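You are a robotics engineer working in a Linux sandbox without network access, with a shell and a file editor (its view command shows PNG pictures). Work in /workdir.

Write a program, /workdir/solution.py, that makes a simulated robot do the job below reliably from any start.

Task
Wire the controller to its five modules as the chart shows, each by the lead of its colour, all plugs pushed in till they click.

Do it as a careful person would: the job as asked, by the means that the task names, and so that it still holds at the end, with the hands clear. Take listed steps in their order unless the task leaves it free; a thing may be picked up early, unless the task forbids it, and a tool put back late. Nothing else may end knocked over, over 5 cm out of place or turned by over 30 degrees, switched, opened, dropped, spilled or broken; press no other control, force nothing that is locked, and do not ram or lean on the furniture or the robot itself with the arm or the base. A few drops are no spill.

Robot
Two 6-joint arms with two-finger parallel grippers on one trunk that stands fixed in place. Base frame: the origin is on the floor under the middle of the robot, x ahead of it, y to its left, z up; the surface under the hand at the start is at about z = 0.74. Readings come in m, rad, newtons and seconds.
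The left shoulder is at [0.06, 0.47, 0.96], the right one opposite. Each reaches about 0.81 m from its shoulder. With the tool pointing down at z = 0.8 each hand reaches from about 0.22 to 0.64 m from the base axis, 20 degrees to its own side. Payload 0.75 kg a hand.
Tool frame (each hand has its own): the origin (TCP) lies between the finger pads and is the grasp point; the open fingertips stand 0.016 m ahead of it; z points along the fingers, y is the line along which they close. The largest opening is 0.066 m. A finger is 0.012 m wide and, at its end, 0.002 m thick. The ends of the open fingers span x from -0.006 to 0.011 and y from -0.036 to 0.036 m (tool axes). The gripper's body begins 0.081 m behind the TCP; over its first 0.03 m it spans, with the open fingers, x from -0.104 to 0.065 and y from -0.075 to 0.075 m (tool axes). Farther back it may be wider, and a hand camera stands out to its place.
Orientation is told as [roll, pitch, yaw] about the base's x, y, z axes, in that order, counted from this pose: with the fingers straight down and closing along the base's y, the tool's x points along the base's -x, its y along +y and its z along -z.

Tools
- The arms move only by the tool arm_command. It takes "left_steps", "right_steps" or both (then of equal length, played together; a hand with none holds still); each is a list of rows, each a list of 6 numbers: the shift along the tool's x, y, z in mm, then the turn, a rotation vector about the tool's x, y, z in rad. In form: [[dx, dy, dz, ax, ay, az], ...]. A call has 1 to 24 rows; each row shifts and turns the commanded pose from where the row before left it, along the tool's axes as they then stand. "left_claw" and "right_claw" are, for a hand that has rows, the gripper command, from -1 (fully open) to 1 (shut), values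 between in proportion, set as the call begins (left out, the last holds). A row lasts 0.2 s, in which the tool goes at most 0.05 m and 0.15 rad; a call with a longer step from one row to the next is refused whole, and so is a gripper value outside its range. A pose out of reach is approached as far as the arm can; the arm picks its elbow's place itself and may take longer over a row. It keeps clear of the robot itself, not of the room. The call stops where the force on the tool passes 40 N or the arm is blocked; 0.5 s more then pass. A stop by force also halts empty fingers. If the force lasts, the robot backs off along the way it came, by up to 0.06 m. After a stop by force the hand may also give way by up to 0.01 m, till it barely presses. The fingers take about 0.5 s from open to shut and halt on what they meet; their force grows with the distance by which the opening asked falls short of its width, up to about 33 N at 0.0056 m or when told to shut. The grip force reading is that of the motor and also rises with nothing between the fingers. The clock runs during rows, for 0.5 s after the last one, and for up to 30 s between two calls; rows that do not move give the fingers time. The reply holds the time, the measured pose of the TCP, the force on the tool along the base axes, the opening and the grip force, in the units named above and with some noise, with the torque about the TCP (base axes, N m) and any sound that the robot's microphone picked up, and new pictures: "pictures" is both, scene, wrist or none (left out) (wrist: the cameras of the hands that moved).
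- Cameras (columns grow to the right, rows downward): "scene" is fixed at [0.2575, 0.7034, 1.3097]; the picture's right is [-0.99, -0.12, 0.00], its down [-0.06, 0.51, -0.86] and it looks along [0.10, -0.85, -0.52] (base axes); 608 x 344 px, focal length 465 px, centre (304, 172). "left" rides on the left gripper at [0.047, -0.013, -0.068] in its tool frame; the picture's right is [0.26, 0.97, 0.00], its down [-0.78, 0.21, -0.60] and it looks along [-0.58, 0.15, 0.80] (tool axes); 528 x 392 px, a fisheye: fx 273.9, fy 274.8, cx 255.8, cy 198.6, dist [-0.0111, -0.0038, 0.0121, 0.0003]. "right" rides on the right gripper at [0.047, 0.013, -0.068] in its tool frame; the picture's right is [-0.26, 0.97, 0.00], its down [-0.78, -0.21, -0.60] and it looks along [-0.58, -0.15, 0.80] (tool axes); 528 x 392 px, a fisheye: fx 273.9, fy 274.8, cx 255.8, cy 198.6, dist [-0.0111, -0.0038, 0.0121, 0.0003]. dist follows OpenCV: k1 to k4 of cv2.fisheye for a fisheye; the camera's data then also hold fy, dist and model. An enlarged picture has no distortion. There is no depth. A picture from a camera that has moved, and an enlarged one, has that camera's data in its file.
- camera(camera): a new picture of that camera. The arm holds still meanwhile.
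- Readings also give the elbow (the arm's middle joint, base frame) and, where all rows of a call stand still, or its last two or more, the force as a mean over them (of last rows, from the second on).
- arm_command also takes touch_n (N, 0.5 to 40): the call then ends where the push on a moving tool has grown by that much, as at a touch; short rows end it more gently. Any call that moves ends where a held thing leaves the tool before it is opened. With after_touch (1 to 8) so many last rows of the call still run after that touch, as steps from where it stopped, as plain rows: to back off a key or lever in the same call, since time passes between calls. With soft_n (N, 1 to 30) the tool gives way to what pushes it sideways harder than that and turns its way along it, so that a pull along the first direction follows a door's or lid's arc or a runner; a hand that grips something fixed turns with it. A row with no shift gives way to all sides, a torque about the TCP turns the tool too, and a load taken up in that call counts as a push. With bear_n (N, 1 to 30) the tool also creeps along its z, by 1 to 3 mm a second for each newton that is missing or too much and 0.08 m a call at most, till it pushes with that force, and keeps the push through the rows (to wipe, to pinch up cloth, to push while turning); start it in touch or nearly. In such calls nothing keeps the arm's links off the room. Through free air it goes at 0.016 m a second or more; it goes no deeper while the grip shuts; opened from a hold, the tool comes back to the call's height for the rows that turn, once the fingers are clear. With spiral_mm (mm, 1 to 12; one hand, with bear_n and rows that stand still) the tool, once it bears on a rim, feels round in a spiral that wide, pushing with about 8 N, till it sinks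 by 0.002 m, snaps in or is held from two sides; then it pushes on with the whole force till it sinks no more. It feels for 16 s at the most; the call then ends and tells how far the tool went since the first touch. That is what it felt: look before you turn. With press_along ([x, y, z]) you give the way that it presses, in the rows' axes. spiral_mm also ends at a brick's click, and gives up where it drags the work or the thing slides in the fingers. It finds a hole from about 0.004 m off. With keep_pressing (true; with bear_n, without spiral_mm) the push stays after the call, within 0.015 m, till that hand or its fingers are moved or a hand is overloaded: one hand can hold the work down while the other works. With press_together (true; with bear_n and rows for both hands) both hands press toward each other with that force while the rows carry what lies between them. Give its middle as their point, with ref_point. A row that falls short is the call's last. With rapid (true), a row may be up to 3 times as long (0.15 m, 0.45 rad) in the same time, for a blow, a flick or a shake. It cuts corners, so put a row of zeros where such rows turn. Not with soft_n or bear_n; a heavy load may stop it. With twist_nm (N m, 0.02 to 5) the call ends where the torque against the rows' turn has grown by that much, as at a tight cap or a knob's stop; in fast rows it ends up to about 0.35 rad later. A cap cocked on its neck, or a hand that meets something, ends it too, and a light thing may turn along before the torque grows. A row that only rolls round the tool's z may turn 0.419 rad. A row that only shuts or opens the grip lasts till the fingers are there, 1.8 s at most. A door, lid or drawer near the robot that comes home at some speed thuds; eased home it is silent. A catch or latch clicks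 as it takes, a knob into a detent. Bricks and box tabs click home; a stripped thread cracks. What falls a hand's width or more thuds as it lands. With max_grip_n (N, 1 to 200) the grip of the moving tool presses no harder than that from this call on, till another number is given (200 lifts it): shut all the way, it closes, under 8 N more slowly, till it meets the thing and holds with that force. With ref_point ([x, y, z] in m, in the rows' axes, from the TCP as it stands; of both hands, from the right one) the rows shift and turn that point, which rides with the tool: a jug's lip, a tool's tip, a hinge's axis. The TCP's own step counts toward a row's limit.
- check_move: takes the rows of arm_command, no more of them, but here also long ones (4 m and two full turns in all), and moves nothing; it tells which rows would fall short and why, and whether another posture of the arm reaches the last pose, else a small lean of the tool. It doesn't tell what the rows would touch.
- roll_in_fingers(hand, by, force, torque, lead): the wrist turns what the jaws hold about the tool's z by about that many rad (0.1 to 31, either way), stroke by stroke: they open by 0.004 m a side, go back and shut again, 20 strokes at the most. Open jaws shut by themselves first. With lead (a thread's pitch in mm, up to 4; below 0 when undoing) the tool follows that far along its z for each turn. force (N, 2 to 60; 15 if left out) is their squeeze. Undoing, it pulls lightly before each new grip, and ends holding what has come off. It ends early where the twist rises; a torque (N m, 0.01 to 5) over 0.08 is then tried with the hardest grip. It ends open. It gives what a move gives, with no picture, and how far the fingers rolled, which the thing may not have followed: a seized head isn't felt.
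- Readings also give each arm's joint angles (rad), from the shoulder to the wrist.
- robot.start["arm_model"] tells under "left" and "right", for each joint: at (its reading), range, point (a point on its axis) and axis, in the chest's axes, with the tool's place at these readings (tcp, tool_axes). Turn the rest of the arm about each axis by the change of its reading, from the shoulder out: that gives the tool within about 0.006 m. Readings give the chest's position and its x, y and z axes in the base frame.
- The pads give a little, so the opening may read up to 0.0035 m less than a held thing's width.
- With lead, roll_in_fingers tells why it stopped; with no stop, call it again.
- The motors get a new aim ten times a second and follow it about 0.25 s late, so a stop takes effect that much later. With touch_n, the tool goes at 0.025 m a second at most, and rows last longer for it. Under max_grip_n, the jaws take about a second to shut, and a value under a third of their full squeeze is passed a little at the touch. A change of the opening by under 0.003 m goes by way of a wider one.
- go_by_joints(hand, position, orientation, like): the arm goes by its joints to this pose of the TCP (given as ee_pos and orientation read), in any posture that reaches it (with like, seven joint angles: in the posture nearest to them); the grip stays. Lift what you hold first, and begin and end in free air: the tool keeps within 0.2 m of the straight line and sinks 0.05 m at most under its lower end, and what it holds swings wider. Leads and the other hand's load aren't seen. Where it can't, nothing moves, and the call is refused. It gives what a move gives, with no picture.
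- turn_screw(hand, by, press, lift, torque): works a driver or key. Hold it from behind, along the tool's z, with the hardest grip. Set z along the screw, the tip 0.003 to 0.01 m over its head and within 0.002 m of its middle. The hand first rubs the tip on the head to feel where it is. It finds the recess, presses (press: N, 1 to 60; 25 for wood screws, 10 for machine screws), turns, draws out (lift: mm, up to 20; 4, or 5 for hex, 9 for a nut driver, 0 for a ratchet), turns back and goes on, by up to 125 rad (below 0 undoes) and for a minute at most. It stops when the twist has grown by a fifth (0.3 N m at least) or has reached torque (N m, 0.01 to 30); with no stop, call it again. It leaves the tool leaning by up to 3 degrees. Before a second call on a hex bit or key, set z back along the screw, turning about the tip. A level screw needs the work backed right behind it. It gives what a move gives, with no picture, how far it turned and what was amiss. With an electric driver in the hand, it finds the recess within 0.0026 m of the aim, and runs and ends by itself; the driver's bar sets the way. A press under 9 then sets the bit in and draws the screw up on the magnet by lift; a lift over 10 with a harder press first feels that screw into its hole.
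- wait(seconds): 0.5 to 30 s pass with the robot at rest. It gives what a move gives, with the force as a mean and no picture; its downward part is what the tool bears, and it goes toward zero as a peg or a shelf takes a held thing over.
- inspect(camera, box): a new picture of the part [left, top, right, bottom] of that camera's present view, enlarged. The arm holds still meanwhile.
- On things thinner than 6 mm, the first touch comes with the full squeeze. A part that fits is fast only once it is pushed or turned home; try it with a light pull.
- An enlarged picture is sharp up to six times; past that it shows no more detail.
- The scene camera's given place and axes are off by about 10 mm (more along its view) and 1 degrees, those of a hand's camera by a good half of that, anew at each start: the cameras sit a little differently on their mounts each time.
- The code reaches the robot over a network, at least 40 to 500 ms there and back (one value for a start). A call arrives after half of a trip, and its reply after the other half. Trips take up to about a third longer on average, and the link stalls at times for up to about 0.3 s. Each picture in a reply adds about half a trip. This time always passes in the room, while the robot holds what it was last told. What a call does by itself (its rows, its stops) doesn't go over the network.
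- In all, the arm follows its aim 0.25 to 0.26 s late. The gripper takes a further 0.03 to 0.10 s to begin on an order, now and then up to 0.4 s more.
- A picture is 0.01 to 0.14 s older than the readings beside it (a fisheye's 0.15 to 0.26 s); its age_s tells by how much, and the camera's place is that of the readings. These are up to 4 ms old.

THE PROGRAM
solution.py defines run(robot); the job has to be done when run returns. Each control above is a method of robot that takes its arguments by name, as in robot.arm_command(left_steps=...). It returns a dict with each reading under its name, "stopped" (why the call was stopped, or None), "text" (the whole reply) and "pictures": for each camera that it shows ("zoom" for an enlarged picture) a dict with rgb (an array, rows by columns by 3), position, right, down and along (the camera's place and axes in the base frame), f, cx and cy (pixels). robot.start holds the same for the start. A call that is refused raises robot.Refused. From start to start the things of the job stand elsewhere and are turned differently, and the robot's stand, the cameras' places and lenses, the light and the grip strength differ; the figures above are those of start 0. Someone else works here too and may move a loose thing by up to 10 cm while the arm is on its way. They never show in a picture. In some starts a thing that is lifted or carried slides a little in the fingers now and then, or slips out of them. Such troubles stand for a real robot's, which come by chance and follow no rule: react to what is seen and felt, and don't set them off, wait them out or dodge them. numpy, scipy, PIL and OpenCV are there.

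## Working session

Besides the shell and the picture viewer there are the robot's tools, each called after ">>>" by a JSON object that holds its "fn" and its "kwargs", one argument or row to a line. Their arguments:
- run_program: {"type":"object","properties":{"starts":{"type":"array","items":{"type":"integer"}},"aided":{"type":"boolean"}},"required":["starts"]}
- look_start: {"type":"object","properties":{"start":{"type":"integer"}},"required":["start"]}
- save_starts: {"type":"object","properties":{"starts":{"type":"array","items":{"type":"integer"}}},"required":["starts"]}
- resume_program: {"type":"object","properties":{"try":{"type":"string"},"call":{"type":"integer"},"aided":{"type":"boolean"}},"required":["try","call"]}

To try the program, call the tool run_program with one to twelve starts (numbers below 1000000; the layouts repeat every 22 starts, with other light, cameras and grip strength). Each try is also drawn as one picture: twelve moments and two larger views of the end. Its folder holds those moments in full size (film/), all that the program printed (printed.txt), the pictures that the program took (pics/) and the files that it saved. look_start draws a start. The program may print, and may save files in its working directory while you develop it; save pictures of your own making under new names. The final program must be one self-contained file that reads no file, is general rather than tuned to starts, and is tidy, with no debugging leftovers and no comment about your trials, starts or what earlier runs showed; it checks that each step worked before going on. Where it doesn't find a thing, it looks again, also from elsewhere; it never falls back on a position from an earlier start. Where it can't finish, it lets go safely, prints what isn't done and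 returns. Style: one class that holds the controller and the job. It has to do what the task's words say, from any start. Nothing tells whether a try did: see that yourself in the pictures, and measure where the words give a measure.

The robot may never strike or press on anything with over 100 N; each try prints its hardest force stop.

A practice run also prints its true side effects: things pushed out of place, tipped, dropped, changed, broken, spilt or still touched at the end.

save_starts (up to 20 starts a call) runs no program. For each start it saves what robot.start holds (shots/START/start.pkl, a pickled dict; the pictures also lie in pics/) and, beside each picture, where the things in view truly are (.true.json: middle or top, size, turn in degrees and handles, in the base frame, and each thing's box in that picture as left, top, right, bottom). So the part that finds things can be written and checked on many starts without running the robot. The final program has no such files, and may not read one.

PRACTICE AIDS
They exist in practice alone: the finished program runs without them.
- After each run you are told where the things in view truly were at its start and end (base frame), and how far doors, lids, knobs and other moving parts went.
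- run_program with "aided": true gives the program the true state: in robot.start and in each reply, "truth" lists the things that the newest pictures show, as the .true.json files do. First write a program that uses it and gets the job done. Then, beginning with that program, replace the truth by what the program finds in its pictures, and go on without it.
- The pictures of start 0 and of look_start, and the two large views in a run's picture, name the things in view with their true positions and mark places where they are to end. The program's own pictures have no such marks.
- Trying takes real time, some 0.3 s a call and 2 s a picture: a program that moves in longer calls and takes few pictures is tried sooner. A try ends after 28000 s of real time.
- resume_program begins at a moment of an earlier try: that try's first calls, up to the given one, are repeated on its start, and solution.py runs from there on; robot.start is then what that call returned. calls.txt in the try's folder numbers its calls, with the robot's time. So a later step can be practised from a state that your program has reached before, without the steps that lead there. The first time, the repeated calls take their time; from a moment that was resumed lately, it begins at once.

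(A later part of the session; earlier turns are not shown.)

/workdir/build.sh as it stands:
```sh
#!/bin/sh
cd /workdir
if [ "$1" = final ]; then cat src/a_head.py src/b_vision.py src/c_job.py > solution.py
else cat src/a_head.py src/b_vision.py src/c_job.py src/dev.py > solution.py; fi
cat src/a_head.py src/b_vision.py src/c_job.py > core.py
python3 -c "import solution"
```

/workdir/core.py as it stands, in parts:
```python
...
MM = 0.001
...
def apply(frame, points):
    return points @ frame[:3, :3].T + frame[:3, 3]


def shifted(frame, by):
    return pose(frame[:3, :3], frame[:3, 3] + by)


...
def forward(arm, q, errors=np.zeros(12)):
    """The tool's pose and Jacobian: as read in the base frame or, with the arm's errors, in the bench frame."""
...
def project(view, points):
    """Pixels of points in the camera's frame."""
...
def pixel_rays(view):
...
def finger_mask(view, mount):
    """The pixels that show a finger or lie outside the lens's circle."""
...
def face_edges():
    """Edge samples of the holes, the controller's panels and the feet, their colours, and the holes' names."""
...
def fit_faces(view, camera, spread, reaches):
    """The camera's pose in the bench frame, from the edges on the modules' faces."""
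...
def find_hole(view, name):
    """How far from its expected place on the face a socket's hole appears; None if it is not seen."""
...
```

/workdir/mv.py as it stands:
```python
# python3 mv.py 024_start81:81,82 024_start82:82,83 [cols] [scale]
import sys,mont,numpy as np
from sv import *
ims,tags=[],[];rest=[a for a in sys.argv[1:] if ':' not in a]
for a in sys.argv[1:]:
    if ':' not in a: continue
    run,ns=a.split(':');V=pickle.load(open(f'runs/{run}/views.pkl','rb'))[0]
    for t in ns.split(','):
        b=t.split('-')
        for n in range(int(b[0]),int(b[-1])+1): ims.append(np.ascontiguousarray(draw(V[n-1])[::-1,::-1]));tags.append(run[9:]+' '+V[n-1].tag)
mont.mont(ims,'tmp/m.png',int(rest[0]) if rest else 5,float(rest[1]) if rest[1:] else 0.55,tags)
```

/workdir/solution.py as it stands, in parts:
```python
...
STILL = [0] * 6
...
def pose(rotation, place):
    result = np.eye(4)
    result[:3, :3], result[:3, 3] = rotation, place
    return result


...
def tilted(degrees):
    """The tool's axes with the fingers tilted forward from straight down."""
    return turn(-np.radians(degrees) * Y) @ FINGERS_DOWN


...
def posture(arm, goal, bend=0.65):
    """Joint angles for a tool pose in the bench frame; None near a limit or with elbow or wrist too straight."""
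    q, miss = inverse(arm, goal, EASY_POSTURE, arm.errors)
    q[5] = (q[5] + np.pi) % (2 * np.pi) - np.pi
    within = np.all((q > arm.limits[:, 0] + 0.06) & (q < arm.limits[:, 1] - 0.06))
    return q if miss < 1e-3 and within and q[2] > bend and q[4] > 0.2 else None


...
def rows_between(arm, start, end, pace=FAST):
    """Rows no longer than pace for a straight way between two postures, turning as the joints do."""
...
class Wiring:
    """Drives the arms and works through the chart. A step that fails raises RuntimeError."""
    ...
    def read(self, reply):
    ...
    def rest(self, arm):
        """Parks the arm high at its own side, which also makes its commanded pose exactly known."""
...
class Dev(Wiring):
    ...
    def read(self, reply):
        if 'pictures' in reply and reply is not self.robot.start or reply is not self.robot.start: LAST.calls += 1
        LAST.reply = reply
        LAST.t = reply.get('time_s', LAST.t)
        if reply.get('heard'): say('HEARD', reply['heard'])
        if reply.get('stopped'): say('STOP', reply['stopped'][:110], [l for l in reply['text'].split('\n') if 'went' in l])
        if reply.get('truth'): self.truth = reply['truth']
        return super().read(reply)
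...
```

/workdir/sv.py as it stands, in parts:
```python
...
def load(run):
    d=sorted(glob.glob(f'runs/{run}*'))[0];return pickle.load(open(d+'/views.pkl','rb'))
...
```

View /workdir/tmp/m.png

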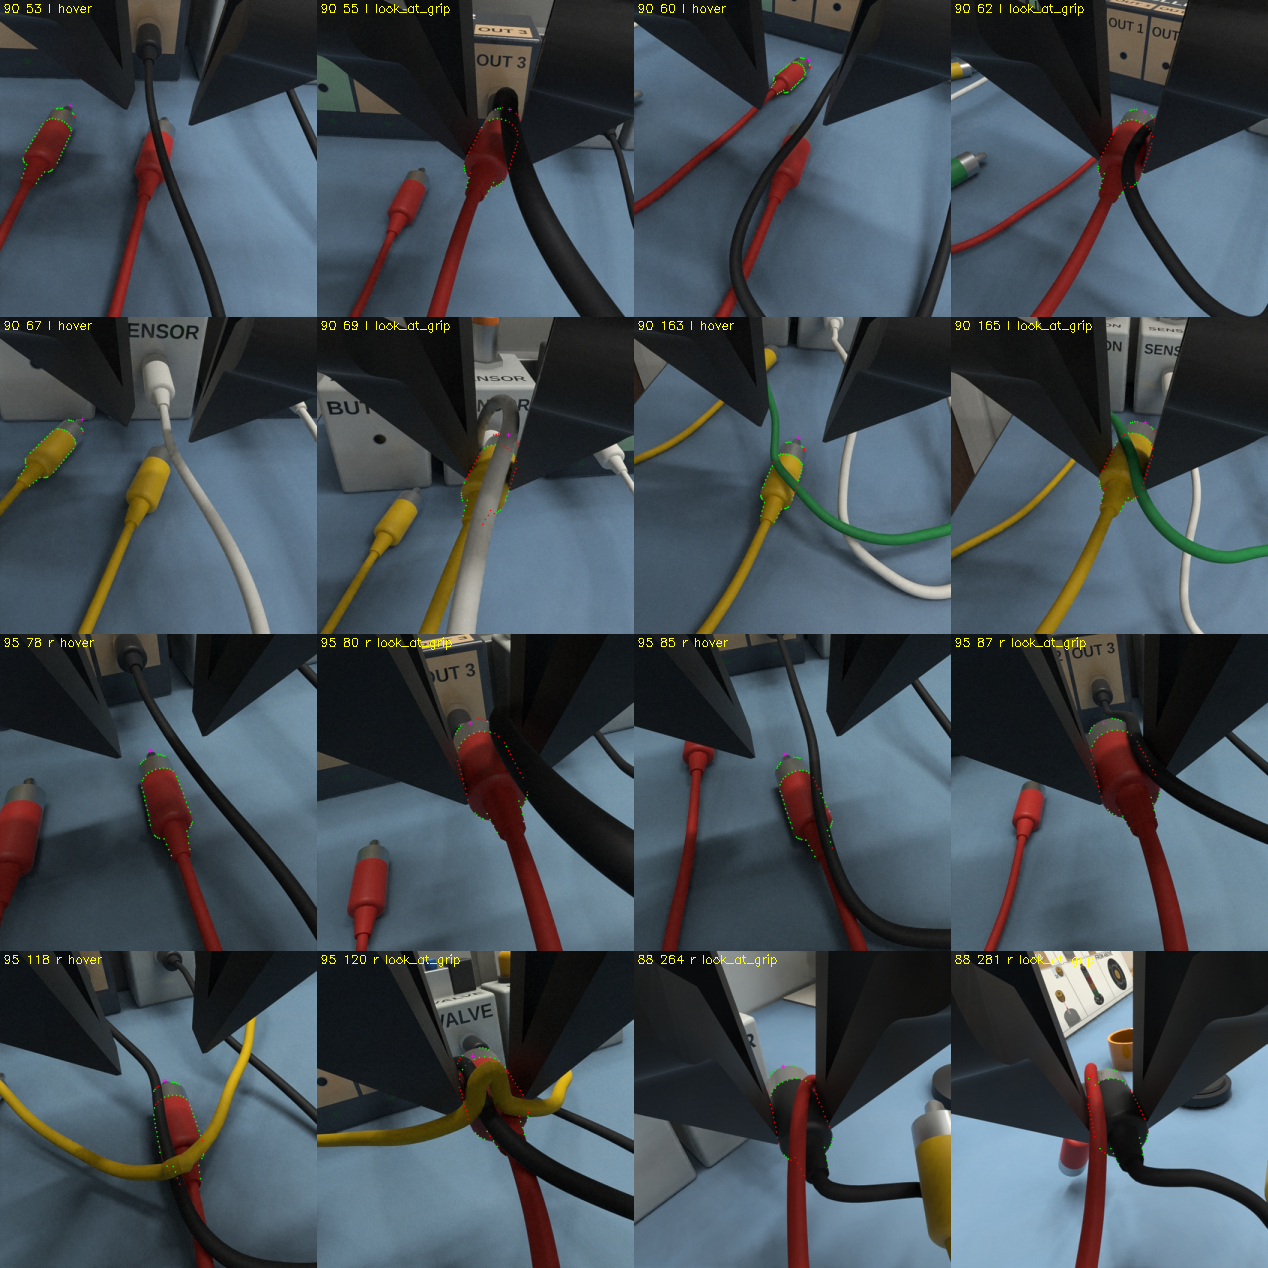

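```bash
cd /workdir && f(){ awk -v a="$2" -v b="$3" '{match($0,/ v[0-9]+\]/); n=substr($0,RSTART+2,RLENGTH-3)+0; if (n>=a && n<=b) print}' runs/028_start$1/log.txt | grep -v -E "SURVEY|approach|learn|closed" | sed -E 's/^\[[0-9]+ [0-9]+s (v[0-9]+)\] +/\1 /; s/ +/ /g' | cut -c1-140; }; f 100 83 87; echo; f 100 94 99; echo; f 102 128 131; echo; f 90 215 227 | head -24; echo; f 99 49 54; echo; f 99 87 93; echo; f 88 233 241
```

```text
v83 held [-1.7 -0.1 13.8] tilt 19.8 [35, 35, 35, 35, 24, 26]
v83 LIFT (-130,-20,8 yaw 0)
v83 INSERT OUT1 -24
v84 sight 75 0.78 [-1. -1.9 -1. ]
v85 line tip [-21.5 -4.6 -3. ] corr [-0.5 -1.1 -0.4] hole 12 23 held [-1.3 -0.2 14.1] 19 32
v86 line tip [-2.2 2. 3.3] corr [-0.1 -1.1 -0.9] hole 9 24 held [-2.4 0.2 15.7] 7 29
v87 line tip [-2.9 0.8 -0.9] corr [ 0. -0.2 -1. ] hole 12 23 held [-2.5 0.1 16. ] 8 28
v87 push [ 3.2 -1.4 -0.1] [-0.2 0.2 -0.2] F [-3.1, 2.7, 2.0]
v87 push [ 3.4 -2.6 -0.3] [ 0. 0.2 -0.3] F [-8.0, 1.8, 3.4]
v87 push [ 3.1 -3.1 -1.3] [-0.7 -0.1 -0.5] F [2.2, -10.2, -3.4]
v87 push [ 3.3 -2.3 -0.4] [-0.5 -0. -0.1] F [-13.3, 1.0, -5.1]
v87 push [ 3.8 -2.1 0.6] [-0.5 -0.2 -0.3] F [-13.5, -1.4, -2.0]
v87 push [ 4.8 -2.2 1.2] [-0.7 -0.2 0.2] F [-27.3, 9.5, 5.8]
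v87 push [15.5 0.2 4.8] [-1.6 -1.3 0.7] F [-31.6, 10.3, 6.4]
v87 STOP stopped in row 3 (left hand): the force on the tool passed its limit at 48 N (the readings are from after the []
v87 SETBACK stopped in row 3 (left hand): the force on the tool passed its limit at 48 N (the readings are from after the stop); the command
v87 lay (-120,0,8 yaw 0)
v87 move off [ -3.7 3.5 -11.9] tries 4

v94 held [-2.8 0.1 14.1] tilt 19.7 [32, 32, 31, 10, 13, 15]
v94 LIFT (-160,-60,8 yaw 0)
v94 INSERT LAMP 0
v95 sight 73 0.68 [0. 0. 0.]
v96 line tip [-21.2 3. -0.8] corr [0. 0. 0.] NOHOLE held [-2.5 0.2 13.9] 20 21
v97 line tip [-15.6 6.8 -6. ] corr [0. 0. 0.] NOHOLE held [-2.4 0.2 13.8] 20 21
v98 line tip [-15.4 -4.3 -6. ] corr [0. 0. 0.] NOHOLE held [-2.4 0.2 13.8] 20 21
v99 line tip [-16.5 4.1 5.5] corr [0. 0. 0.] NOHOLE held [-2.4 0.2 13.7] 20 24
v99 SETBACK the socket is not in sight
v99 lay (-140,-240,8 yaw 0)

v128 held [-2.8 -0.1 14.5] tilt 16.4 [30, 31, 31, 32, 14, 12]
v128 LIFT (-130,30,8 yaw 0)
v128 INSERT SENSOR 0
v129 sight 74 0.76 [-0.3 0.9 -0.9]
v130 line tip [-18.7 -2.8 4.4] corr [ 0.8 -0.3 -0.8] hole 12 18 held [-3. 0.1 14.6] 5 28
v131 line tip [-5.1 -0.4 -0.7] corr [ 0.5 -0.4 -1.1] hole 12 18 held [-2.8 0. 14.4] 5 23
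v131 push [ 2.6 -0.2 1.5] [0.1 0.3 0.3] F [-12.2, 5.5, 3.6]
v131 push [ 3.1 -0.7 1.1] [0.1 0.2 0.3] F [-26.4, 10.5, 7.2]
v131 push [ 3.6 -1.1 0.8] [-0. 0.1 0.3] F [-32.1, 10.9, 8.8]
v131 STOP stopped in row 5 (left hand): the force on the tool passed its limit at 42 N (the readings are from after the []
v131 SETBACK stopped in row 5 (left hand): the force on the tool passed its limit at 42 N (the readings are from after the stop); the comman
v131 lay (-140,210,8 yaw 15)
v131 move off [-3.7 2.6 -2.8] tries 4

v215 held [-1.1 -0.3 13.5] tilt 20.3 [30, 30, 30, 31, 12, 14]
v215 LIFT (-160,-110,8 yaw 0)
v215 INSERT OUT1 0
v216 sight 89 0.63 [0. 0. 0.]
v217 line tip [-22. -2.7 2.7] corr [-0.3 -0. 0.1] hole 12 35 held [-0.7 -0.7 11.9] 17 25
v218 line tip [-4.1 0.4 1.3] corr [-0.3 -0. 0.1] NOHOLE held [-0.8 -0.5 11.9] 14 30
v218 move off [-1.2 0.1 -2.8] tries 4
v219 line tip [-2.4 0.4 2.8] corr [-0.3 -0. 0.1] NOHOLE held [-1.1 -0.4 12.4] 13 30
v219 move off [-1.6 0.8 -1.7] tries 4
v220 line tip [-2.1 -0.6 1.8] corr [-0.3 -0. 0.1] NOHOLE held [-1.3 -0.3 12.8] 12 30
v221 line tip [-4.3 -0.9 0.9] corr [-0.4 -0.9 0.7] hole 6 21 held [-1.3 -0.3 12.8] 12 29
v221 push [-0.2 -0.9 0.1] [-0. -0. -0.] F [-10.2, 7.2, 3.7]
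v221 push [ 0. -0.9 0.1] [ 0.2 0.3 -0.5] F [-15.4, 9.6, 4.5]
v221 push [ 0.5 -1. 0.2] [ 0.1 0.2 -0.3] F [-13.6, 4.2, 6.5]
v221 push [ 0.7 -1. 0. ] [-0. 0.3 -0.5] F [-19.6, 7.7, 6.4]
v222 line tip [-5. 0.5 2.1] corr [-0.4 -0.9 0.7] NOHOLE held [-1.2 -0.3 12.2] 9 29
v223 line tip [-4. 0.6 0.9] corr [-1. -1. 1.5] hole 12 27 held [-1.3 -0.3 12.4] 8 31
v223 push [-1.4 -1.4 -0.6] [ 0.6 0.2 -0.3] F [-11.1, 8.2, 2.3]
v223 push [-1.2 -1.6 -1. ] [ 0.1 0.5 -0.4] F [-3.1, -1.3, -3.2]
v223 push [-1.1 -1.5 -1.1] [-0.2 0.2 -0.2] F [-0.8, -7.9, -0.9]
v224 line tip [-4.5 0.7 1.8] corr [-1.3 -1. 2.2] hole 12 25 held [-1.4 -0.2 12.5] 8 30
v224 push [-1.5 -1. 0. ] [ 0.2 0.4 -0. ] F [-11.0, 8.7, 2.9]
v224 push [-1. -1.3 -0.1] [ 0.2 0.4 -0.2] F [-5.8, -0.3, 6.5]
v224 push [-1. -1.2 -0.4] [-0.3 0.1 -0.4] F [-1.2, -7.8, 0.1]

v49 held [-0.5 -0.2 15.6] tilt 19.5 [35, 35, 35, 35, 12, 21]
v49 INSERT IN1 0
v50 sight 136 0.86 [-0.8 -1.3 -1.1]
v51 line tip [ -1.6 -26.3 9.4] corr [-0.2 -0.8 -0.3] NOHOLE held [-0.3 -0.2 15.4] 19 32
v52 line tip [ 0.1 -31.3 1. ] corr [-0.2 -0.8 -0.3] NOHOLE held [-0.3 -0.2 15.3] 19 30
v53 line tip [ 0.5 -17.3 -5.6] corr [-0.1 -0.8 -0.3] NOHOLE held [-0.4 -0.1 16.7] 22 24
v54 line tip [ 0.4 -22.3 7.5] corr [-0.2 -0.8 -0.3] NOHOLE held [-0.2 -0.1 16.8] 25 30
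v54 SETBACK the socket is not in sight
v54 lay (-170,20,8 yaw 0)
v54 move off [-17. 16.3 -7.2] tries 4

v87 held [-1.3 -0.2 14.5] tilt 20.1 [35, 35, 35, 34, 12, 14]
v87 LIFT (-180,80,8 yaw 0)
v87 INSERT SENSOR 0
v88 sight 88 0.95 [-0.4 -0.1 -1. ]
v89 line tip [-12.5 -8.3 2. ] corr [ 0.4 -0.3 -0.8] hole 12 20 held [-0.7 -0.2 15. ] 20 26
v89 move off [-4.7 8.7 -3.8] tries 4
v90 line tip [ 0.6 -8.7 3.9] corr [ 0.4 -0.3 -0.7] NOHOLE held [-0.7 -0.2 15. ] 20 29
v90 move off [-4.6 7.1 -4.6] tries 4
v91 line tip [ 0.7 -7. 4.9] corr [ 0.4 -0.3 -0.7] NOHOLE held [-0.7 -0.2 15. ] 19 30
v91 move off [-4.6 2.8 -4.2] tries 4
v92 line tip [ 0.6 -2.6 4.5] corr [ 0.4 -0.3 -0.7] NOHOLE held [-0.7 -0.2 15. ] 19 29
v92 move off [-4.3 -3.6 -2. ] tries 4
v93 line tip [0.4 4. 2.1] corr [ 0.5 -0.3 -0.7] NOHOLE held [-0.7 -0.2 15. ] 19 30
v93 SETBACK something holds the plug back
v93 lay (-140,200,8 yaw 0)
v93 move off [-3.8 -4.4 -1.3] tries 4

v233 held [-0.6 -0.4 13. ] tilt 20.9 [25, 25, 25, 19, 23, 19]
v233 INSERT LAMP 0
v234 sight 52 0.57 [0. 0. 0.]
v235 line tip [-26.1 15.3 3.6] corr [-0. 0. 0.] NOHOLE held [-0.4 -0.2 12.6] 21 25
v236 line tip [-21.2 16.2 -1.5] corr [-0. 0. 0.] NOHOLE held [-0.2 -0.2 12.3] 22 25
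v237 line tip [-21.8 11.9 -0.8] corr [ 1. 0.1 -0.4] hole 9 21 held [-0.1 -0.1 12.2] 23 24
v237 move off [ 9. -11.3 0.3] tries 4
v238 line tip [-12.2 11.9 -1.4] corr [ 2. -0.1 -1.4] hole 10 23 held [ 0. -0.1 12. ] 23 24
v238 move off [ 5.1 -9.6 0.3] tries 4
v239 line tip [-8.8 10. -0.5] corr [ 2.6 -0.3 -1.6] hole 12 25 held [ 0.2 -0. 11.7] 23 23
v239 move off [ 3.5 -6.4 0.3] tries 4
v240 line tip [-7.6 6.9 -0.5] corr [ 2.6 -0.1 -1.8] hole 12 26 held [ 0.3 -0. 11.5] 24 23
v240 move off [ 2.7 -3.9 0.2] tries 4
v241 line tip [-6.8 3.9 -0.2] corr [ 2.7 -0.2 -1.8] hole 12 25 held [ 0.4 -0. 11.4] 24 22
v241 SETBACK something holds the plug back
v241 lay (-140,-250,8 yaw -15)
v241 HEARD pop
v241 move off [-14.8 16.6 -0.7] tries 4
```

```bash
cd /workdir && python3 mv.py 028_start100:87,96,97,99 028_start102:131 028_start90:218,219,227 028_start99:51,54,90,93 028_start88:235,237,241 5 0.6
```

```text
(no output)
```

View /workdir/tmp/m.png

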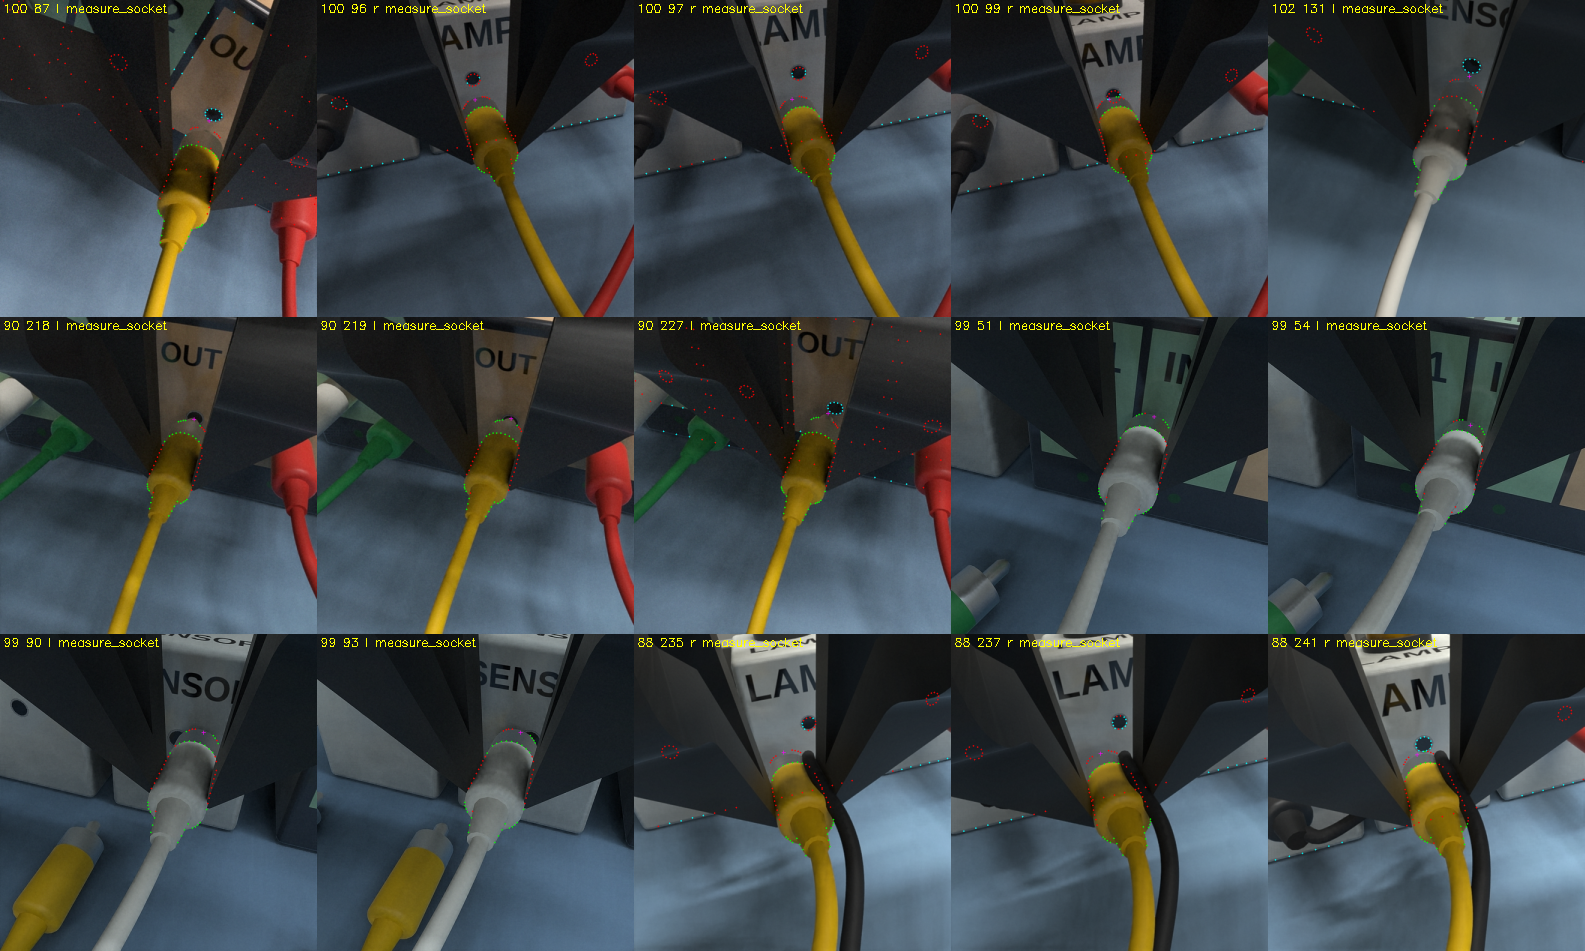

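```bash
cd /workdir && cat > t45.py <<'E'
import pickle,numpy as np,glob,sys
np.set_printoptions(precision=1,suppress=True,linewidth=170)
from core import *
for f in sorted(glob.glob('runs/02[48]_*/glides.pkl')):
    G=pickle.load(open(f,'rb'));A={a.name:a for a in pickle.load(open(f.replace('glides','views'),'rb'))[1]}
    prev={}
    for g in G:
        if g['push'] or np.any(g['load']): continue
        a=A[g['hand']];d=norm(g['left'][:3])*1000
        if d>14 and prev.get(a.name,0)<14:
            T=forward(a,g['target'])[0]
            print(f.split('/')[1],g['call'],a.name,'left',g['left'][:3]*1000,'base',T[:3,3]*1000,'q',g['target'].round(2)*100,'held',g['held'])
        prev[a.name]=d
E
python3 t45.py | cut -c1-190 | head -70; grep -v -E "^[0-9]+ [0-9.]+ s [a-z_]+$" runs/028_start99/calls.txt | head
```

```text
024_start66 330 right left [-15.5   9.5  -0.6] base [356.   -1.4 765. ] q [115. 100.  99. -43. 123. 175.] held False
024_start66 359 right left [-9.2 11.6 -0.8] base [ 354.8 -224.8  831.7] q [ 84.  24. 215. -53.  57. 111.] held True
024_start70 641 left left [ -2.3   5.2 -15.1] base [462.8  30.2 791.1] q [100.  85. 129. -82.  75. 145.] held True
024_start72 37 left left [  2.2  -5.5 -16. ] base [ 343.   -30.8 1141.2] q [125.  49.  78. -60. 138.  84.] held True
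024_start79 156 left left [  0.6  -5.  -14.6] base [ 345.5  -28.2 1140.8] q [125.  49.  79. -61. 138.  97.] held True
024_start83 154 left left [ -2.9 -24.5   1. ] base [256.5  25.3 762.2] q [122.  94. 111. -17. 140. 273.] held False
024_start83 198 left left [11.2 -8.3  2.1] base [311.6  26.4 940.5] q [104.  59. 111.   3. 147. 103.] held False
024_start83 239 left left [ -2.    8.2 -19.5] base [512.5  70.9 832.7] q [ 81.  85. 105. -32.  99.  96.] held False
024_start85 867 right left [-9.2 10.1 12.8] base [ 340.5  -55.4 1036.8] q [117.  19. 154. -59. 102. 113.] held True
028_start100 357 left left [ -3.1   2.5 -16.7] base [482.2  -8.5 801.4] q [ 80.  91. 107.  26.  71.  71.] held True
028_start88 827 right left [-18.6  14.1  -1.7] base [405.4 -55.4 764.9] q [102.  90. 121. -47. 107. 168.] held False
028_start88 830 right left [ 11.8 -16.3   3.1] base [ 473.7 -160.5  833.4] q [ 75.  56. 160. -43.  75.  90.] held True
028_start88 836 right left [  7.7 -14.7  -4.5] base [ 478.9 -166.3  789.6] q [ 74.  64. 163. -51.  63.  98.] held True
028_start88 858 right left [-13.8  25.3   5.1] base [ 485.1 -159.5  833.8] q [ 75.  57. 159. -49.  72.  94.] held True
028_start90 231 left left [-13.1  -6.6   0.4] base [325.5 -18.8 833.8] q [118.  73. 126. -36.  99. 136.] held True
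028_start90 390 right left [-24.7   9.   -2.3] base [306.7  -6.9 761.7] q [120.  85. 129. -38. 102. 171.] held False
028_start93 467 left left [  1.9  -6.2 -15.9] base [ 340.9  -32.9 1140.9] q [124.  48.  78. -55. 137.  91.] held True
028_start95 153 left left [  1.   -5.8 -14.8] base [ 340.7  -30.7 1143. ] q [126.  48.  79. -61. 137.  92.] held True
028_start95 458 right left [-36.2   6.8 -12.2] base [300.  -64.  765.1] q [118.  66. 169. -53.  75. 161.] held False
028_start95 481 right left [-18.3   7.7  -5.6] base [345.  -65.7 764.5] q [115.  71. 163. -73.  77. 178.] held False
028_start99 183 left left [-20.6  15.1   0.4] base [241.3 114.6 764. ] q [120.  44. 213. -61.  36. 112.] held False
028_start99 287 left left [-21.9   2.    0.8] base [247.3  87.9 763.6] q [127.  56. 189. -56.  66. 161.] held False
028_start99 296 left left [-13.8  -4.5  -2.4] base [ 260.9  103.7 1109.9] q [134.  -7. 165. -63. 124. 108.] held True
028_start99 340 left left [13.1 -5.7  4.3] base [296.5  37.2 941.8] q [105.  55. 117.   5. 147.  99.] held False
028_start99 428 left left [15.7 -7.8  5.7] base [266.5  82.7 941.8] q [106.  35. 149.   5. 135. 100.] held False
028_start99 432 left left [11.7 -5.6  7.7] base [396.2  40.  831.5] q [103.  75. 122. -37. 110. 134.] held False
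```

```bash
cd /workdir && cat > t46.py <<'E'
import glob,re,collections,numpy as np
R=[]
for f in sorted(glob.glob('runs/02[348]_*/log.txt')):
    t0=None;cur=None;state=0
    for l in open(f):
        m=re.search(r'held \[.*\] tilt ([-\d.]+)',l)
        if m: t0=float(m[1])
        m=re.search(r' line tip .* held \[(.*)\] (-?\d+) (\d+)',l)
        if m:
            if state==1: R.append((t0,cur,'miss',f[5:16]))
            cur=int(m[2]);state=0
        if 'HEARD snap' in l and state<=1 and cur is not None and state>=0: R.append((t0,cur,'ok',f[5:16]));state=-1
        elif ' push ' in l and state==0: state=1
        if 'SETBACK' in l and state==1: R.append((t0,cur,'miss',f[5:16]));state=-1
c=collections.Counter((int(np.floor((t-t0)/3)*3),r) for t0,t,r,_ in R)
for k in sorted(c): print(k,c[k])
print([(round(a),b,d) for a,b,r,d in R if r=='miss'])
E
python3 t46.py
```

```text
(-15, 'miss') 5
(-12, 'miss') 2
(-12, 'ok') 4
(-9, 'miss') 1
(-9, 'ok') 2
(-6, 'miss') 1
(-6, 'ok') 5
(-3, 'miss') 3
(-3, 'ok') 129
(0, 'miss') 2
(0, 'ok') 137
(3, 'ok') 11
(6, 'ok') 5
(9, 'ok') 3
(12, 'ok') 3
(15, 'ok') 4
(21, 'ok') 4
(33, 'miss') 1
[(19, 20, '023_start12'), (19, 55, '023_start12'), (18, 18, '024_start69'), (18, 15, '024_start69'), (36, 37, '024_start70'), (22, 21, '024_start83'), (20, 8, '028_start10'), (16, 5, '028_start10'), (20, 19, '028_start10'), (20, 12, '028_start90'), (20, 8, '028_start90'), (20, 8, '028_start90'), (20, 7, '028_start90'), (20, 7, '028_start90'), (20, 7, '028_start90')]
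```

```bash
cd /workdir && grep -E " v(46|47|48|49|50|51|80|81|82|83|84|85|86|87|88|89)\]" runs/028_start99/log.txt | grep -v SURVEY | cut -c1-110; python3 - <<'E'
import pickle,numpy as np
np.set_printoptions(precision=0,suppress=True,linewidth=170)
from core import *
G=pickle.load(open('runs/028_start99/glides.pkl','rb'));A={a.name:a for a in pickle.load(open('runs/028_start99/views.pkl','rb'))[1]}
for g in G:
    if 176<=g['call']<=190 or 282<=g['call']<=310:
        a=A[g['hand']];print(g['call'],a.name[0],'base',forward(a,g['target'])[0][:3,3]*1000,'left',g['left'][:3]*1000,'aim-q',(g['aim1']-g['q1'])*1000,'F',g['F'])
E
```

```text
[173 303s v46]    learn right False 46 1.0 [0.8 0.4 0.6] [ 0.2 -0.  -0. ]
[173 303s v46] HANDLE white (-206,53,7 yaw -33) 1 s 3
[173 303s v46]   pick left 20
[177 310s v47]    approach (-206,52,8 yaw -33) 13 52
[179 312s v48]    approach (-207,52,7 yaw -33) 0 52
[183 318s v48]    closed 0.0133
[186 321s v49]    held [-0.5 -0.2 15.6] tilt 19.5 [35, 35, 35, 35, 12, 21]
[186 321s v49]   INSERT IN1 0
[189 326s v50]    sight 136 0.86 [-0.8 -1.3 -1.1]
[190 326s v51]    line tip [ -1.6 -26.3   9.4] corr [-0.2 -0.8 -0.3] NOHOLE held [-0.3 -0.2 15.4] 19 32
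[270 438s v80] CHECK lost set() strays []
[272 441s v81]    learn left False 47 1.0 [-0.3 -0.  -0.5] [-0.  -0.1 -0.1]
[279 454s v84] HANDLE white (-193,43,7 yaw -3) 2 s 1
[279 454s v84]   pick left 20
[283 462s v85]    approach (-195,42,8 yaw -3) 13 53
[285 465s v86]    approach (-195,42,7 yaw -3) 0 53
[287 468s v86]    closed 0.0133
[290 471s v87]    held [-1.3 -0.2 14.5] tilt 20.1 [35, 35, 35, 34, 12, 14]
[290 471s v87]   LIFT (-180,80,8 yaw 0)
[300 493s v87]   INSERT SENSOR 0
[303 498s v88]    sight 88 0.95 [-0.4 -0.1 -1. ]
[304 498s v89]    line tip [-12.5  -8.3   2. ] corr [ 0.4 -0.3 -0.8] hole 12 20 held [-0.7 -0.2 15. ] 20 26
[308 505s v89]    move off [-4.7  8.7 -3.8] tries 4
177 l base [266.  99. 774.] left [ 1.  1. -1.] aim-q [ -0.  -5.  -9. -17.  -6.  13.] F [-2.1, 3.5, 1.5]
179 l base [266.  99. 761.] left [-2.  2. -3.] aim-q [ 1. -3. -0. -4. -2.  5.] F [1.0, -1.8, 2.1]
180 l base [266.  99. 761.] left [-1.  2. -2.] aim-q [ 3. -6.  0.  3. -3.  0.] F [1.6, -1.5, 1.3]
181 l base [266.  99. 761.] left [ 0.  1. -1.] aim-q [-4. -5. -2. -6. -5.  3.] F [0.5, -0.5, 0.5]
183 l base [241. 115. 764.] left [-21.  15.   0.] aim-q [ 40. -66.  81. -72. -24. 112.] F [2.6, -5.7, -3.9]
184 l base [261.  99. 831.] left [-18.  13.   3.] aim-q [ 31. -82.  68. -28. -23.  59.] F [-0.7, 0.8, -3.8]
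186 l base [425. 119. 831.] left [-20.  15.  -1.] aim-q [ 10. -83. 119. -24. -57.  49.] F [-4.7, 4.9, 0.6]
187 l base [425. 119. 796.] left [-19.  21.  -9.] aim-q [ 12. -85. 126. -27. -48.  52.] F [2.9, -2.7, 1.1]
190 l base [431. 117. 792.] left [-15.  25.  -6.] aim-q [  -5. -102.  143.  -35.  -65.   57.] F [1.5, -5.7, -0.5]
283 l base [277.  87. 775.] left [-0. -0.  1.] aim-q [ 5. -8. -2. -3.  1.  4.] F [0.3, -0.3, 1.8]
285 l base [277.  87. 762.] left [-0. -0. -1.] aim-q [ 3. -5. -8. -3. -8. -1.] F [-0.6, 2.7, 2.3]
287 l base [247.  88. 764.] left [-22.   2.   1.] aim-q [ 54. -47.  41. -21.  -2.  73.] F [2.2, -4.7, -3.9]
288 l base [268.  86. 832.] left [-18.   3.   3.] aim-q [ 40. -57.  27.  -6.  -1.  43.] F [-0.9, 1.0, -3.4]
290 l base [298.  68. 921.] left [-18.  -0.   0.] aim-q [ 43. -55.  23. -24.   2.  55.] F [-0.7, 0.6, -4.4]
291 l base [ 298.   68. 1030.] left [-18.  -2.  -1.] aim-q [ 57. -50.  13. -30.  16.  59.] F [0.3, 1.5, -3.5]
292 l base [ 298.   67. 1140.] left [-16.  -5.  -2.] aim-q [ 59. -46.  11. -31.  18.  48.] F [0.7, 0.5, -4.0]
293 l base [ 298.   66. 1249.] left [-16.  -2.   0.] aim-q [ 64. -33.  23. -42.  20.  43.] F [-1.4, 6.8, -5.7]
294 l base [ 360.  102. 1249.] left [-15.  -4.  -5.] aim-q [ 58. -68.  64. -46.   8.  55.] F [3.3, -6.8, 4.6]
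295 l base [ 360.  103. 1149.] left [-11.  -1.  -5.] aim-q [ 53. -59.  43. -31.  16.  55.] F [2.6, -5.9, 1.6]
296 l base [ 261.  104. 1110.] left [-14.  -5.  -2.] aim-q [ 70. -42.  17. -30.  39.  55.] F [1.7, -5.7, 1.8]
297 l base [ 162.  105. 1031.] left [-15.  -6.  -8.] aim-q [ 72. -13.   5. -12.  34.  62.] F [0.6, -4.3, 1.3]
298 l base [103. 117. 941.] left [-15.  -5.  -3.] aim-q [72.  3. -7.  1. 27. 62.] F [0.9, -1.3, 2.3]
299 l base [182. 190. 881.] left [-12.  -1.  -5.] aim-q [ 68. -23.  16. -11.  20.  76.] F [-0.1, -4.6, -0.3]
300 l base [424. 190. 831.] left [-4.  5. -0.] aim-q [ 29. -39.  45. -19. -21.  47.] F [-4.5, 3.6, 0.6]
301 l base [424. 190. 795.] left [-7.  5. -3.] aim-q [ 30. -36.  63. -25. -20.  59.] F [1.7, -1.2, 1.7]
304 l base [440. 193. 796.] left [-5.  5. -2.] aim-q [ 26. -41.  48. -22. -22.  52.] F [-5.1, 2.8, 1.5]
305 l base [440. 193. 796.] left [-5.  6. -3.] aim-q [ 24. -66.  73. -39. -36.  67.] F [-0.2, -2.7, -1.1]
306 l base [440. 193. 796.] left [-5.  7. -3.] aim-q [ 18. -71.  75. -31. -37.  57.] F [2.1, -3.7, -2.3]
307 l base [440. 193. 796.] left [-5.  9. -4.] aim-q [ 17. -71.  74. -41. -30.  65.] F [2.5, -6.2, -2.6]
309 l base [440. 193. 796.] left [-5.  8. -4.] aim-q [ 13. -71.  74. -32. -35.  58.] F [0.1, -3.7, -1.5]
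310 l base [440. 193. 796.] left [-5.  7. -5.] aim-q [ 11. -73.  76. -33. -37.  56.] F [0.6, -4.5, -1.8]
```

```bash
cd /workdir && python3 - <<'E'
import json,glob
for s in list(range(26))+[44,45]:
    T={}
    for f in glob.glob(f'shots/{s}/pics/*.true.json'):
        d=json.load(open(f)); 
        for t in (d['things'] if isinstance(d,dict) else d): T.setdefault(t['name'],t)
    print(s,[(n,T[n].get('centre',T[n].get('middle'))[:2]) for n in T if 'plug' not in n and 'lead' not in n][:3])
E
```

```text
0 [('top cover', [0.433, -0.355])]
1 [('divider disc', [0.348, -0.28])]
2 [('top cover', [0.433, -0.305])]
3 [('divider disc', [0.348, -0.43])]
4 [('divider disc', [0.348, -0.38])]
5 [('top cover', [0.433, -0.305])]
6 [('divider disc', [0.348, -0.33])]
7 [('top cover', [0.433, -0.355])]
8 [('top cover', [0.433, -0.405])]
9 [('top cover', [0.433, -0.305])]
10 [('top cover', [0.433, -0.405])]
11 [('top cover', [0.383, -0.355])]
12 [('divider disc', [0.348, -0.43])]
13 [('top cover', [0.433, -0.355])]
14 [('top cover', [0.433, -0.305])]
15 [('top cover', [0.433, -0.305])]
16 [('top cover', [0.433, -0.255])]
17 [('top cover', [0.433, -0.405])]
18 [('top cover', [0.433, -0.305])]
19 [('top cover', [0.433, -0.405])]
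20 [('top cover', [0.433, -0.305])]
21 [('top cover', [0.433, -0.305])]
22 [('top cover', [0.433, -0.355])]
23 [('top cover', [0.433, -0.255])]
24 [('divider disc', [0.348, -0.33])]
25 [('top cover', [0.433, -0.405])]
44 [('divider disc', [0.348, -0.38])]
45 [('top cover', [0.433, -0.255])]
```

View /workdir/runs/028_start99/film.png

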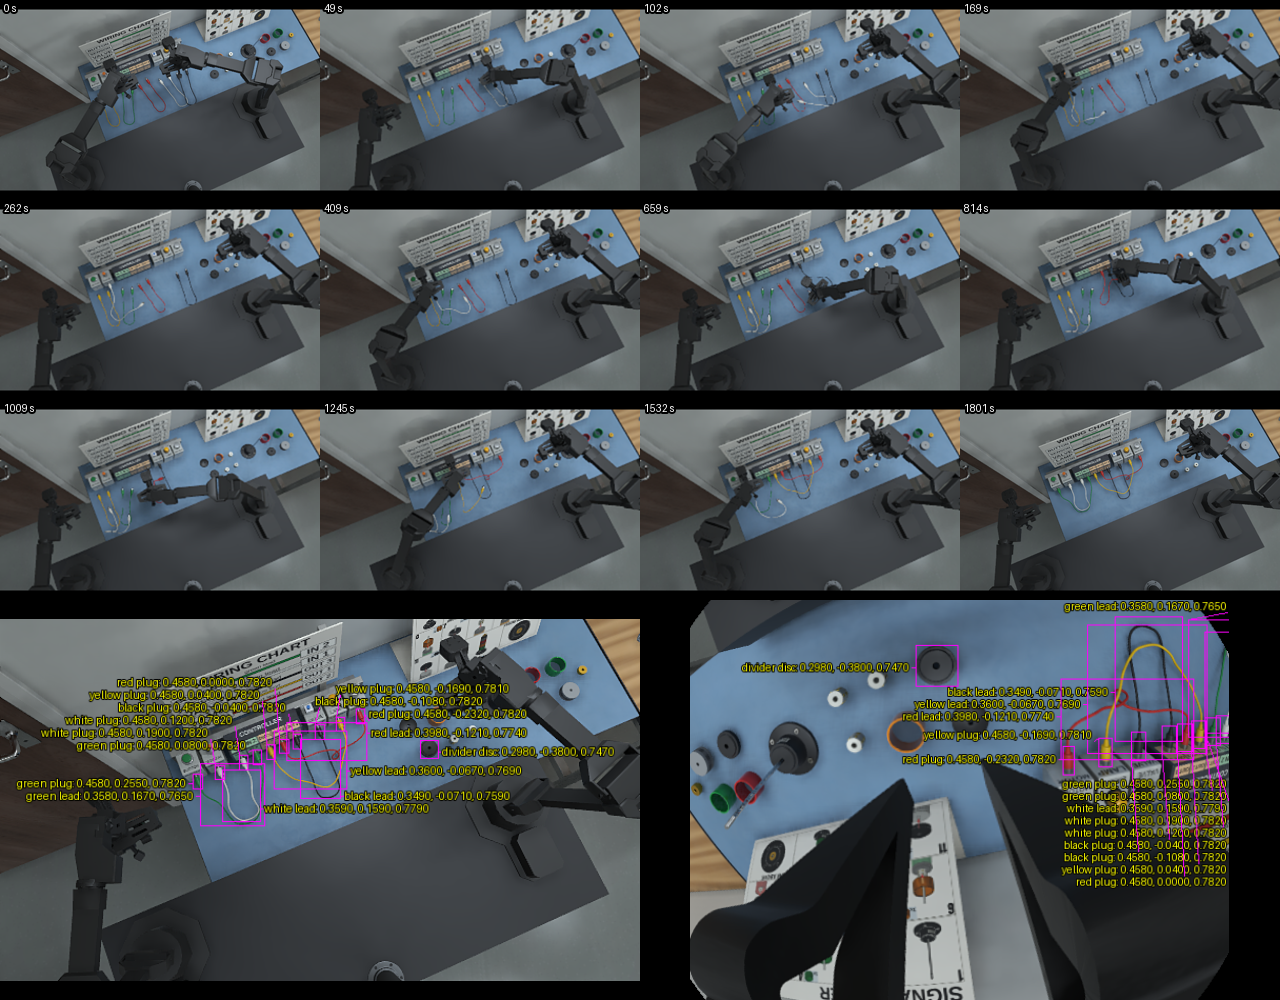

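```bash
cd /workdir && head -5 runs/028_start99/log.txt | cut -c1-120; sh build.sh final && cat >> solution.py <<'E'
def run(robot):
    w = Wiring(robot); a = w.arms[0]
    for arm in w.arms: w.rest(arm)
    real = robot.arm_command
    a.errors[9:] = [0, 0, -0.74]
    def show(goal):
        target = posture(a, goal, 0.1)
        rows = rows_between(a, a.aim, target) + [STILL]
        r = w.read(robot.arm_command(left_steps=rows)); a.aim = target
        print(len(rows), goal[:3, 3], {k: v for k, v in r.items() if k not in ('text', 'pictures', 'truth') and 'right' not in k and 'joint' not in k and 'chest' not in k and 'orient' not in k and 'torque' not in k and 'elbow' not in k}); print('TEXT', [l for l in r['text'].split('\n') if not l.startswith(('left_', 'right_', 'chest', 'time', 'truth'))][:4])
    show(pose(tilted(20), [0.3, 0.09, 0.1]))
    show(pose(tilted(20), [0.3, 0.09, 0.035]))
    show(pose(tilted(20), [0.2, 0.09, 0.035]))
    r = w.read(robot.arm_command(left_steps=[[0, 0, -20, 0, 0, 0]])); print(r['left_ee_pos'], r['text'][:200])
E
```

```text
[12 13s v5]    learn left True 286 1.0 [41.4  5.7 -3.2] [-2.6 -0.3  1.8]
[19 22s v8]    learn right True 284 1.0 [46.5  4.8 -2.1] [-0.5  2.4  0.6]
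[21 25s v9]    learn right False 48 1.0 [1.6 2.3 2.4] [ 0.4 -0.2  0.5]
[23 28s v10]    learn right True 165 1.0 [3.  0.6 4.3] [0.1 0.4 0.7]
[28 38s v12] SURVEY b(-106,-285,7 yaw -9)0.97 b(-106,-230,7 yaw -3)0.92 g(-81,47,7 yaw -19)1.03 g(-65,98,8 yaw -18)1.03 
```

>>> {"fn": "run_program", "kwargs": {
  "starts": [99],
  "aided": true
}}

```text
start 99: the program ran to its end; ended at 8 s after 6 calls; force stops 0; side effects: none; picture: runs/029_start99/film.png
truly, at the start (base frame, m): green lead middle [0.294, 0.148, 0.743]; green plug middle [0.408, 0.139, 0.747], turned -108.0 degrees; green plug middle [0.391, 0.087, 0.747], turned -108.0 degrees; white lead middle [0.273, -0.134, 0.743]; white plug middle [0.376, -0.082, 0.747], turned -76.0 degrees; white plug middle [0.387, -0.134, 0.747], turned -81.0 degrees; black lead middle [0.261, -0.2, 0.744]; black plug middle [0.372, -0.184, 0.747], turned -93.0 degrees; black plug middle [0.372, -0.24, 0.747], turned -98.0 degrees; yellow lead middle [0.319, 0.242, 0.743]; yellow plug middle [0.43, 0.27, 0.747], turned -90.0 degrees; yellow plug middle [0.43, 0.216, 0.747], turned -90.0 degrees; red lead middle [0.295, -0.013, 0.743]; red plug middle [0.397, 0.039, 0.747], turned -77.0 degrees; red plug middle [0.41, -0.014, 0.747], turned -77.0 degrees; top cover middle [0.383, -0.355, 0.747], turned -90.0 degrees
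truly, at the end (base frame, m): green lead middle [0.294, 0.148, 0.743]; green plug middle [0.408, 0.139, 0.747], turned -108.0 degrees; green plug middle [0.391, 0.087, 0.747], turned -108.0 degrees; white lead middle [0.273, -0.134, 0.743]; white plug middle [0.376, -0.082, 0.747], turned -76.0 degrees; white plug middle [0.387, -0.134, 0.747], turned -81.0 degrees; black lead middle [0.261, -0.2, 0.744]; black plug middle [0.372, -0.184, 0.747], turned -93.0 degrees; black plug middle [0.372, -0.24, 0.747], turned -98.0 degrees; yellow lead middle [0.319, 0.242, 0.743]; yellow plug middle [0.43, 0.27, 0.747], turned -90.0 degrees; yellow plug middle [0.43, 0.216, 0.747], turned -90.0 degrees; red lead middle [0.295, -0.013, 0.743]; red plug middle [0.397, 0.039, 0.747], turned -77.0 degrees; red plug middle [0.41, -0.014, 0.747], turned -77.0 degrees; divider disc middle [0.298, -0.38, 0.747], turned -90.0 degrees
9 [0.3  0.09 0.1 ] {'stopped': None, 'time_s': 5.3, 'left_ee_pos': [0.2941, 0.0968, 0.8331], 'left_contact_force': [-1.9, 4.9, 1.5], 'left_opening': 0.0659, 'left_gripper_force': 0.2}
TEXT ["left joints allow a turn about the tool's z of: [4.363, -1.571]"]
3 [0.3   0.09  0.035] {'stopped': None, 'time_s': 6.5, 'left_ee_pos': [0.2964, 0.0913, 0.7723], 'left_contact_force': [-0.6, -1.4, 2.5], 'left_opening': 0.0659, 'left_gripper_force': 0.0}
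TEXT ["left joints allow a turn about the tool's z of: [2.443, -1.396]"]
4 [0.2   0.09  0.035] {'stopped': None, 'time_s': 7.3, 'left_ee_pos': [0.2658, 0.0963, 0.7628], 'left_contact_force': [1.5, -5.1, -3.4], 'left_opening': 0.0659, 'left_gripper_force': 0.2, 'left hand out of reach, approached as far as the arm can': "row 1 (row 1: the arm would meet the robot's body; short by 0.004 m and 0.0 rad)"}
TEXT ["left hand out of reach, approached as far as the arm can: row 1 (row 1: the arm would meet the robot's body; short by 0.004 m and 0.0 rad)", "left joints allow a turn about the tool's z of: [0.0, -0.698]"]
[0.2623, 0.0956, 0.7832] time_s: 8.1
left_ee_pos: [0.2623, 0.0956, 0.7832]
left_orientation: [0.026, -0.34, -0.002]
left_contact_force: [1.9, -4.2, -4.4]
left_torque: [-0.03, -0.05, 0.0]
left_opening: 0.0659
left_gripper_forc
```

```bash
cd /workdir && sh build.sh && cat > t47.py <<'E'
import pickle,numpy as np
np.set_printoptions(precision=2,suppress=True,linewidth=170)
from core import *
V,A=pickle.load(open('runs/028_start100/views.pkl','rb'))
ims=[]
for n in (96,97,98):
    v=V[n-1];v.rgb=v.rgb.astype(np.float32);v.rays=pixel_rays(v);v.hidden=finger_mask(v,v.mount)
    off=find_hole(v,'LAMP');print(n,off*1000 if off is not None else None)
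    fit=fit_faces(v,shifted(v.camera,-off),(1.5*MM,0.006),(3,2));print(fit.x*1000,fit.holes,fit.hits,v.f)
    s,c,names=face_edges();m=names=='LAMP'
    im=cv2.resize(np.uint8(np.clip(v.rgb*2,0,255)),None,fx=5,fy=5,interpolation=cv2.INTER_CUBIC)
    for cam,col in ((shifted(v.camera,-off),(255,255,0)),(fit.camera,(255,0,0))):
        p=project(v,apply(inv(cam),s[m,0]))
        for u in p: cv2.circle(im,tuple(np.int32((u+0.5)*5)),2,col,-1)
    c0=np.int32(p.mean(0)*5);ims.append(im[c0[1]-200:c0[1]+200,c0[0]-200:c0[0]+200])
cv2.imwrite('tmp/m.png',np.hstack(ims)[...,::-1])
E
python3 t47.py
```

```text
96 [ 0.   0.5 -1. ]
[ 0.44  0.11  0.37  0.05 -1.68  0.35] Counter({np.str_(''): 16, np.str_('VALVE'): 2, np.str_('LAMP'): 2}) 20 500.6
97 [ 0.   0.5 -1. ]
[ 0.66 -0.08  0.18  0.16 -1.88 -0.18] Counter({np.str_(''): 14, np.str_('LAMP'): 4}) 18 500.6
98 [ 0.  0. -1.]
[ 0.58 -0.03  0.47  0.28 -2.09 -0.37] Counter({np.str_(''): 13, np.str_('VALVE'): 2, np.str_('LAMP'): 1}) 16 500.6
```

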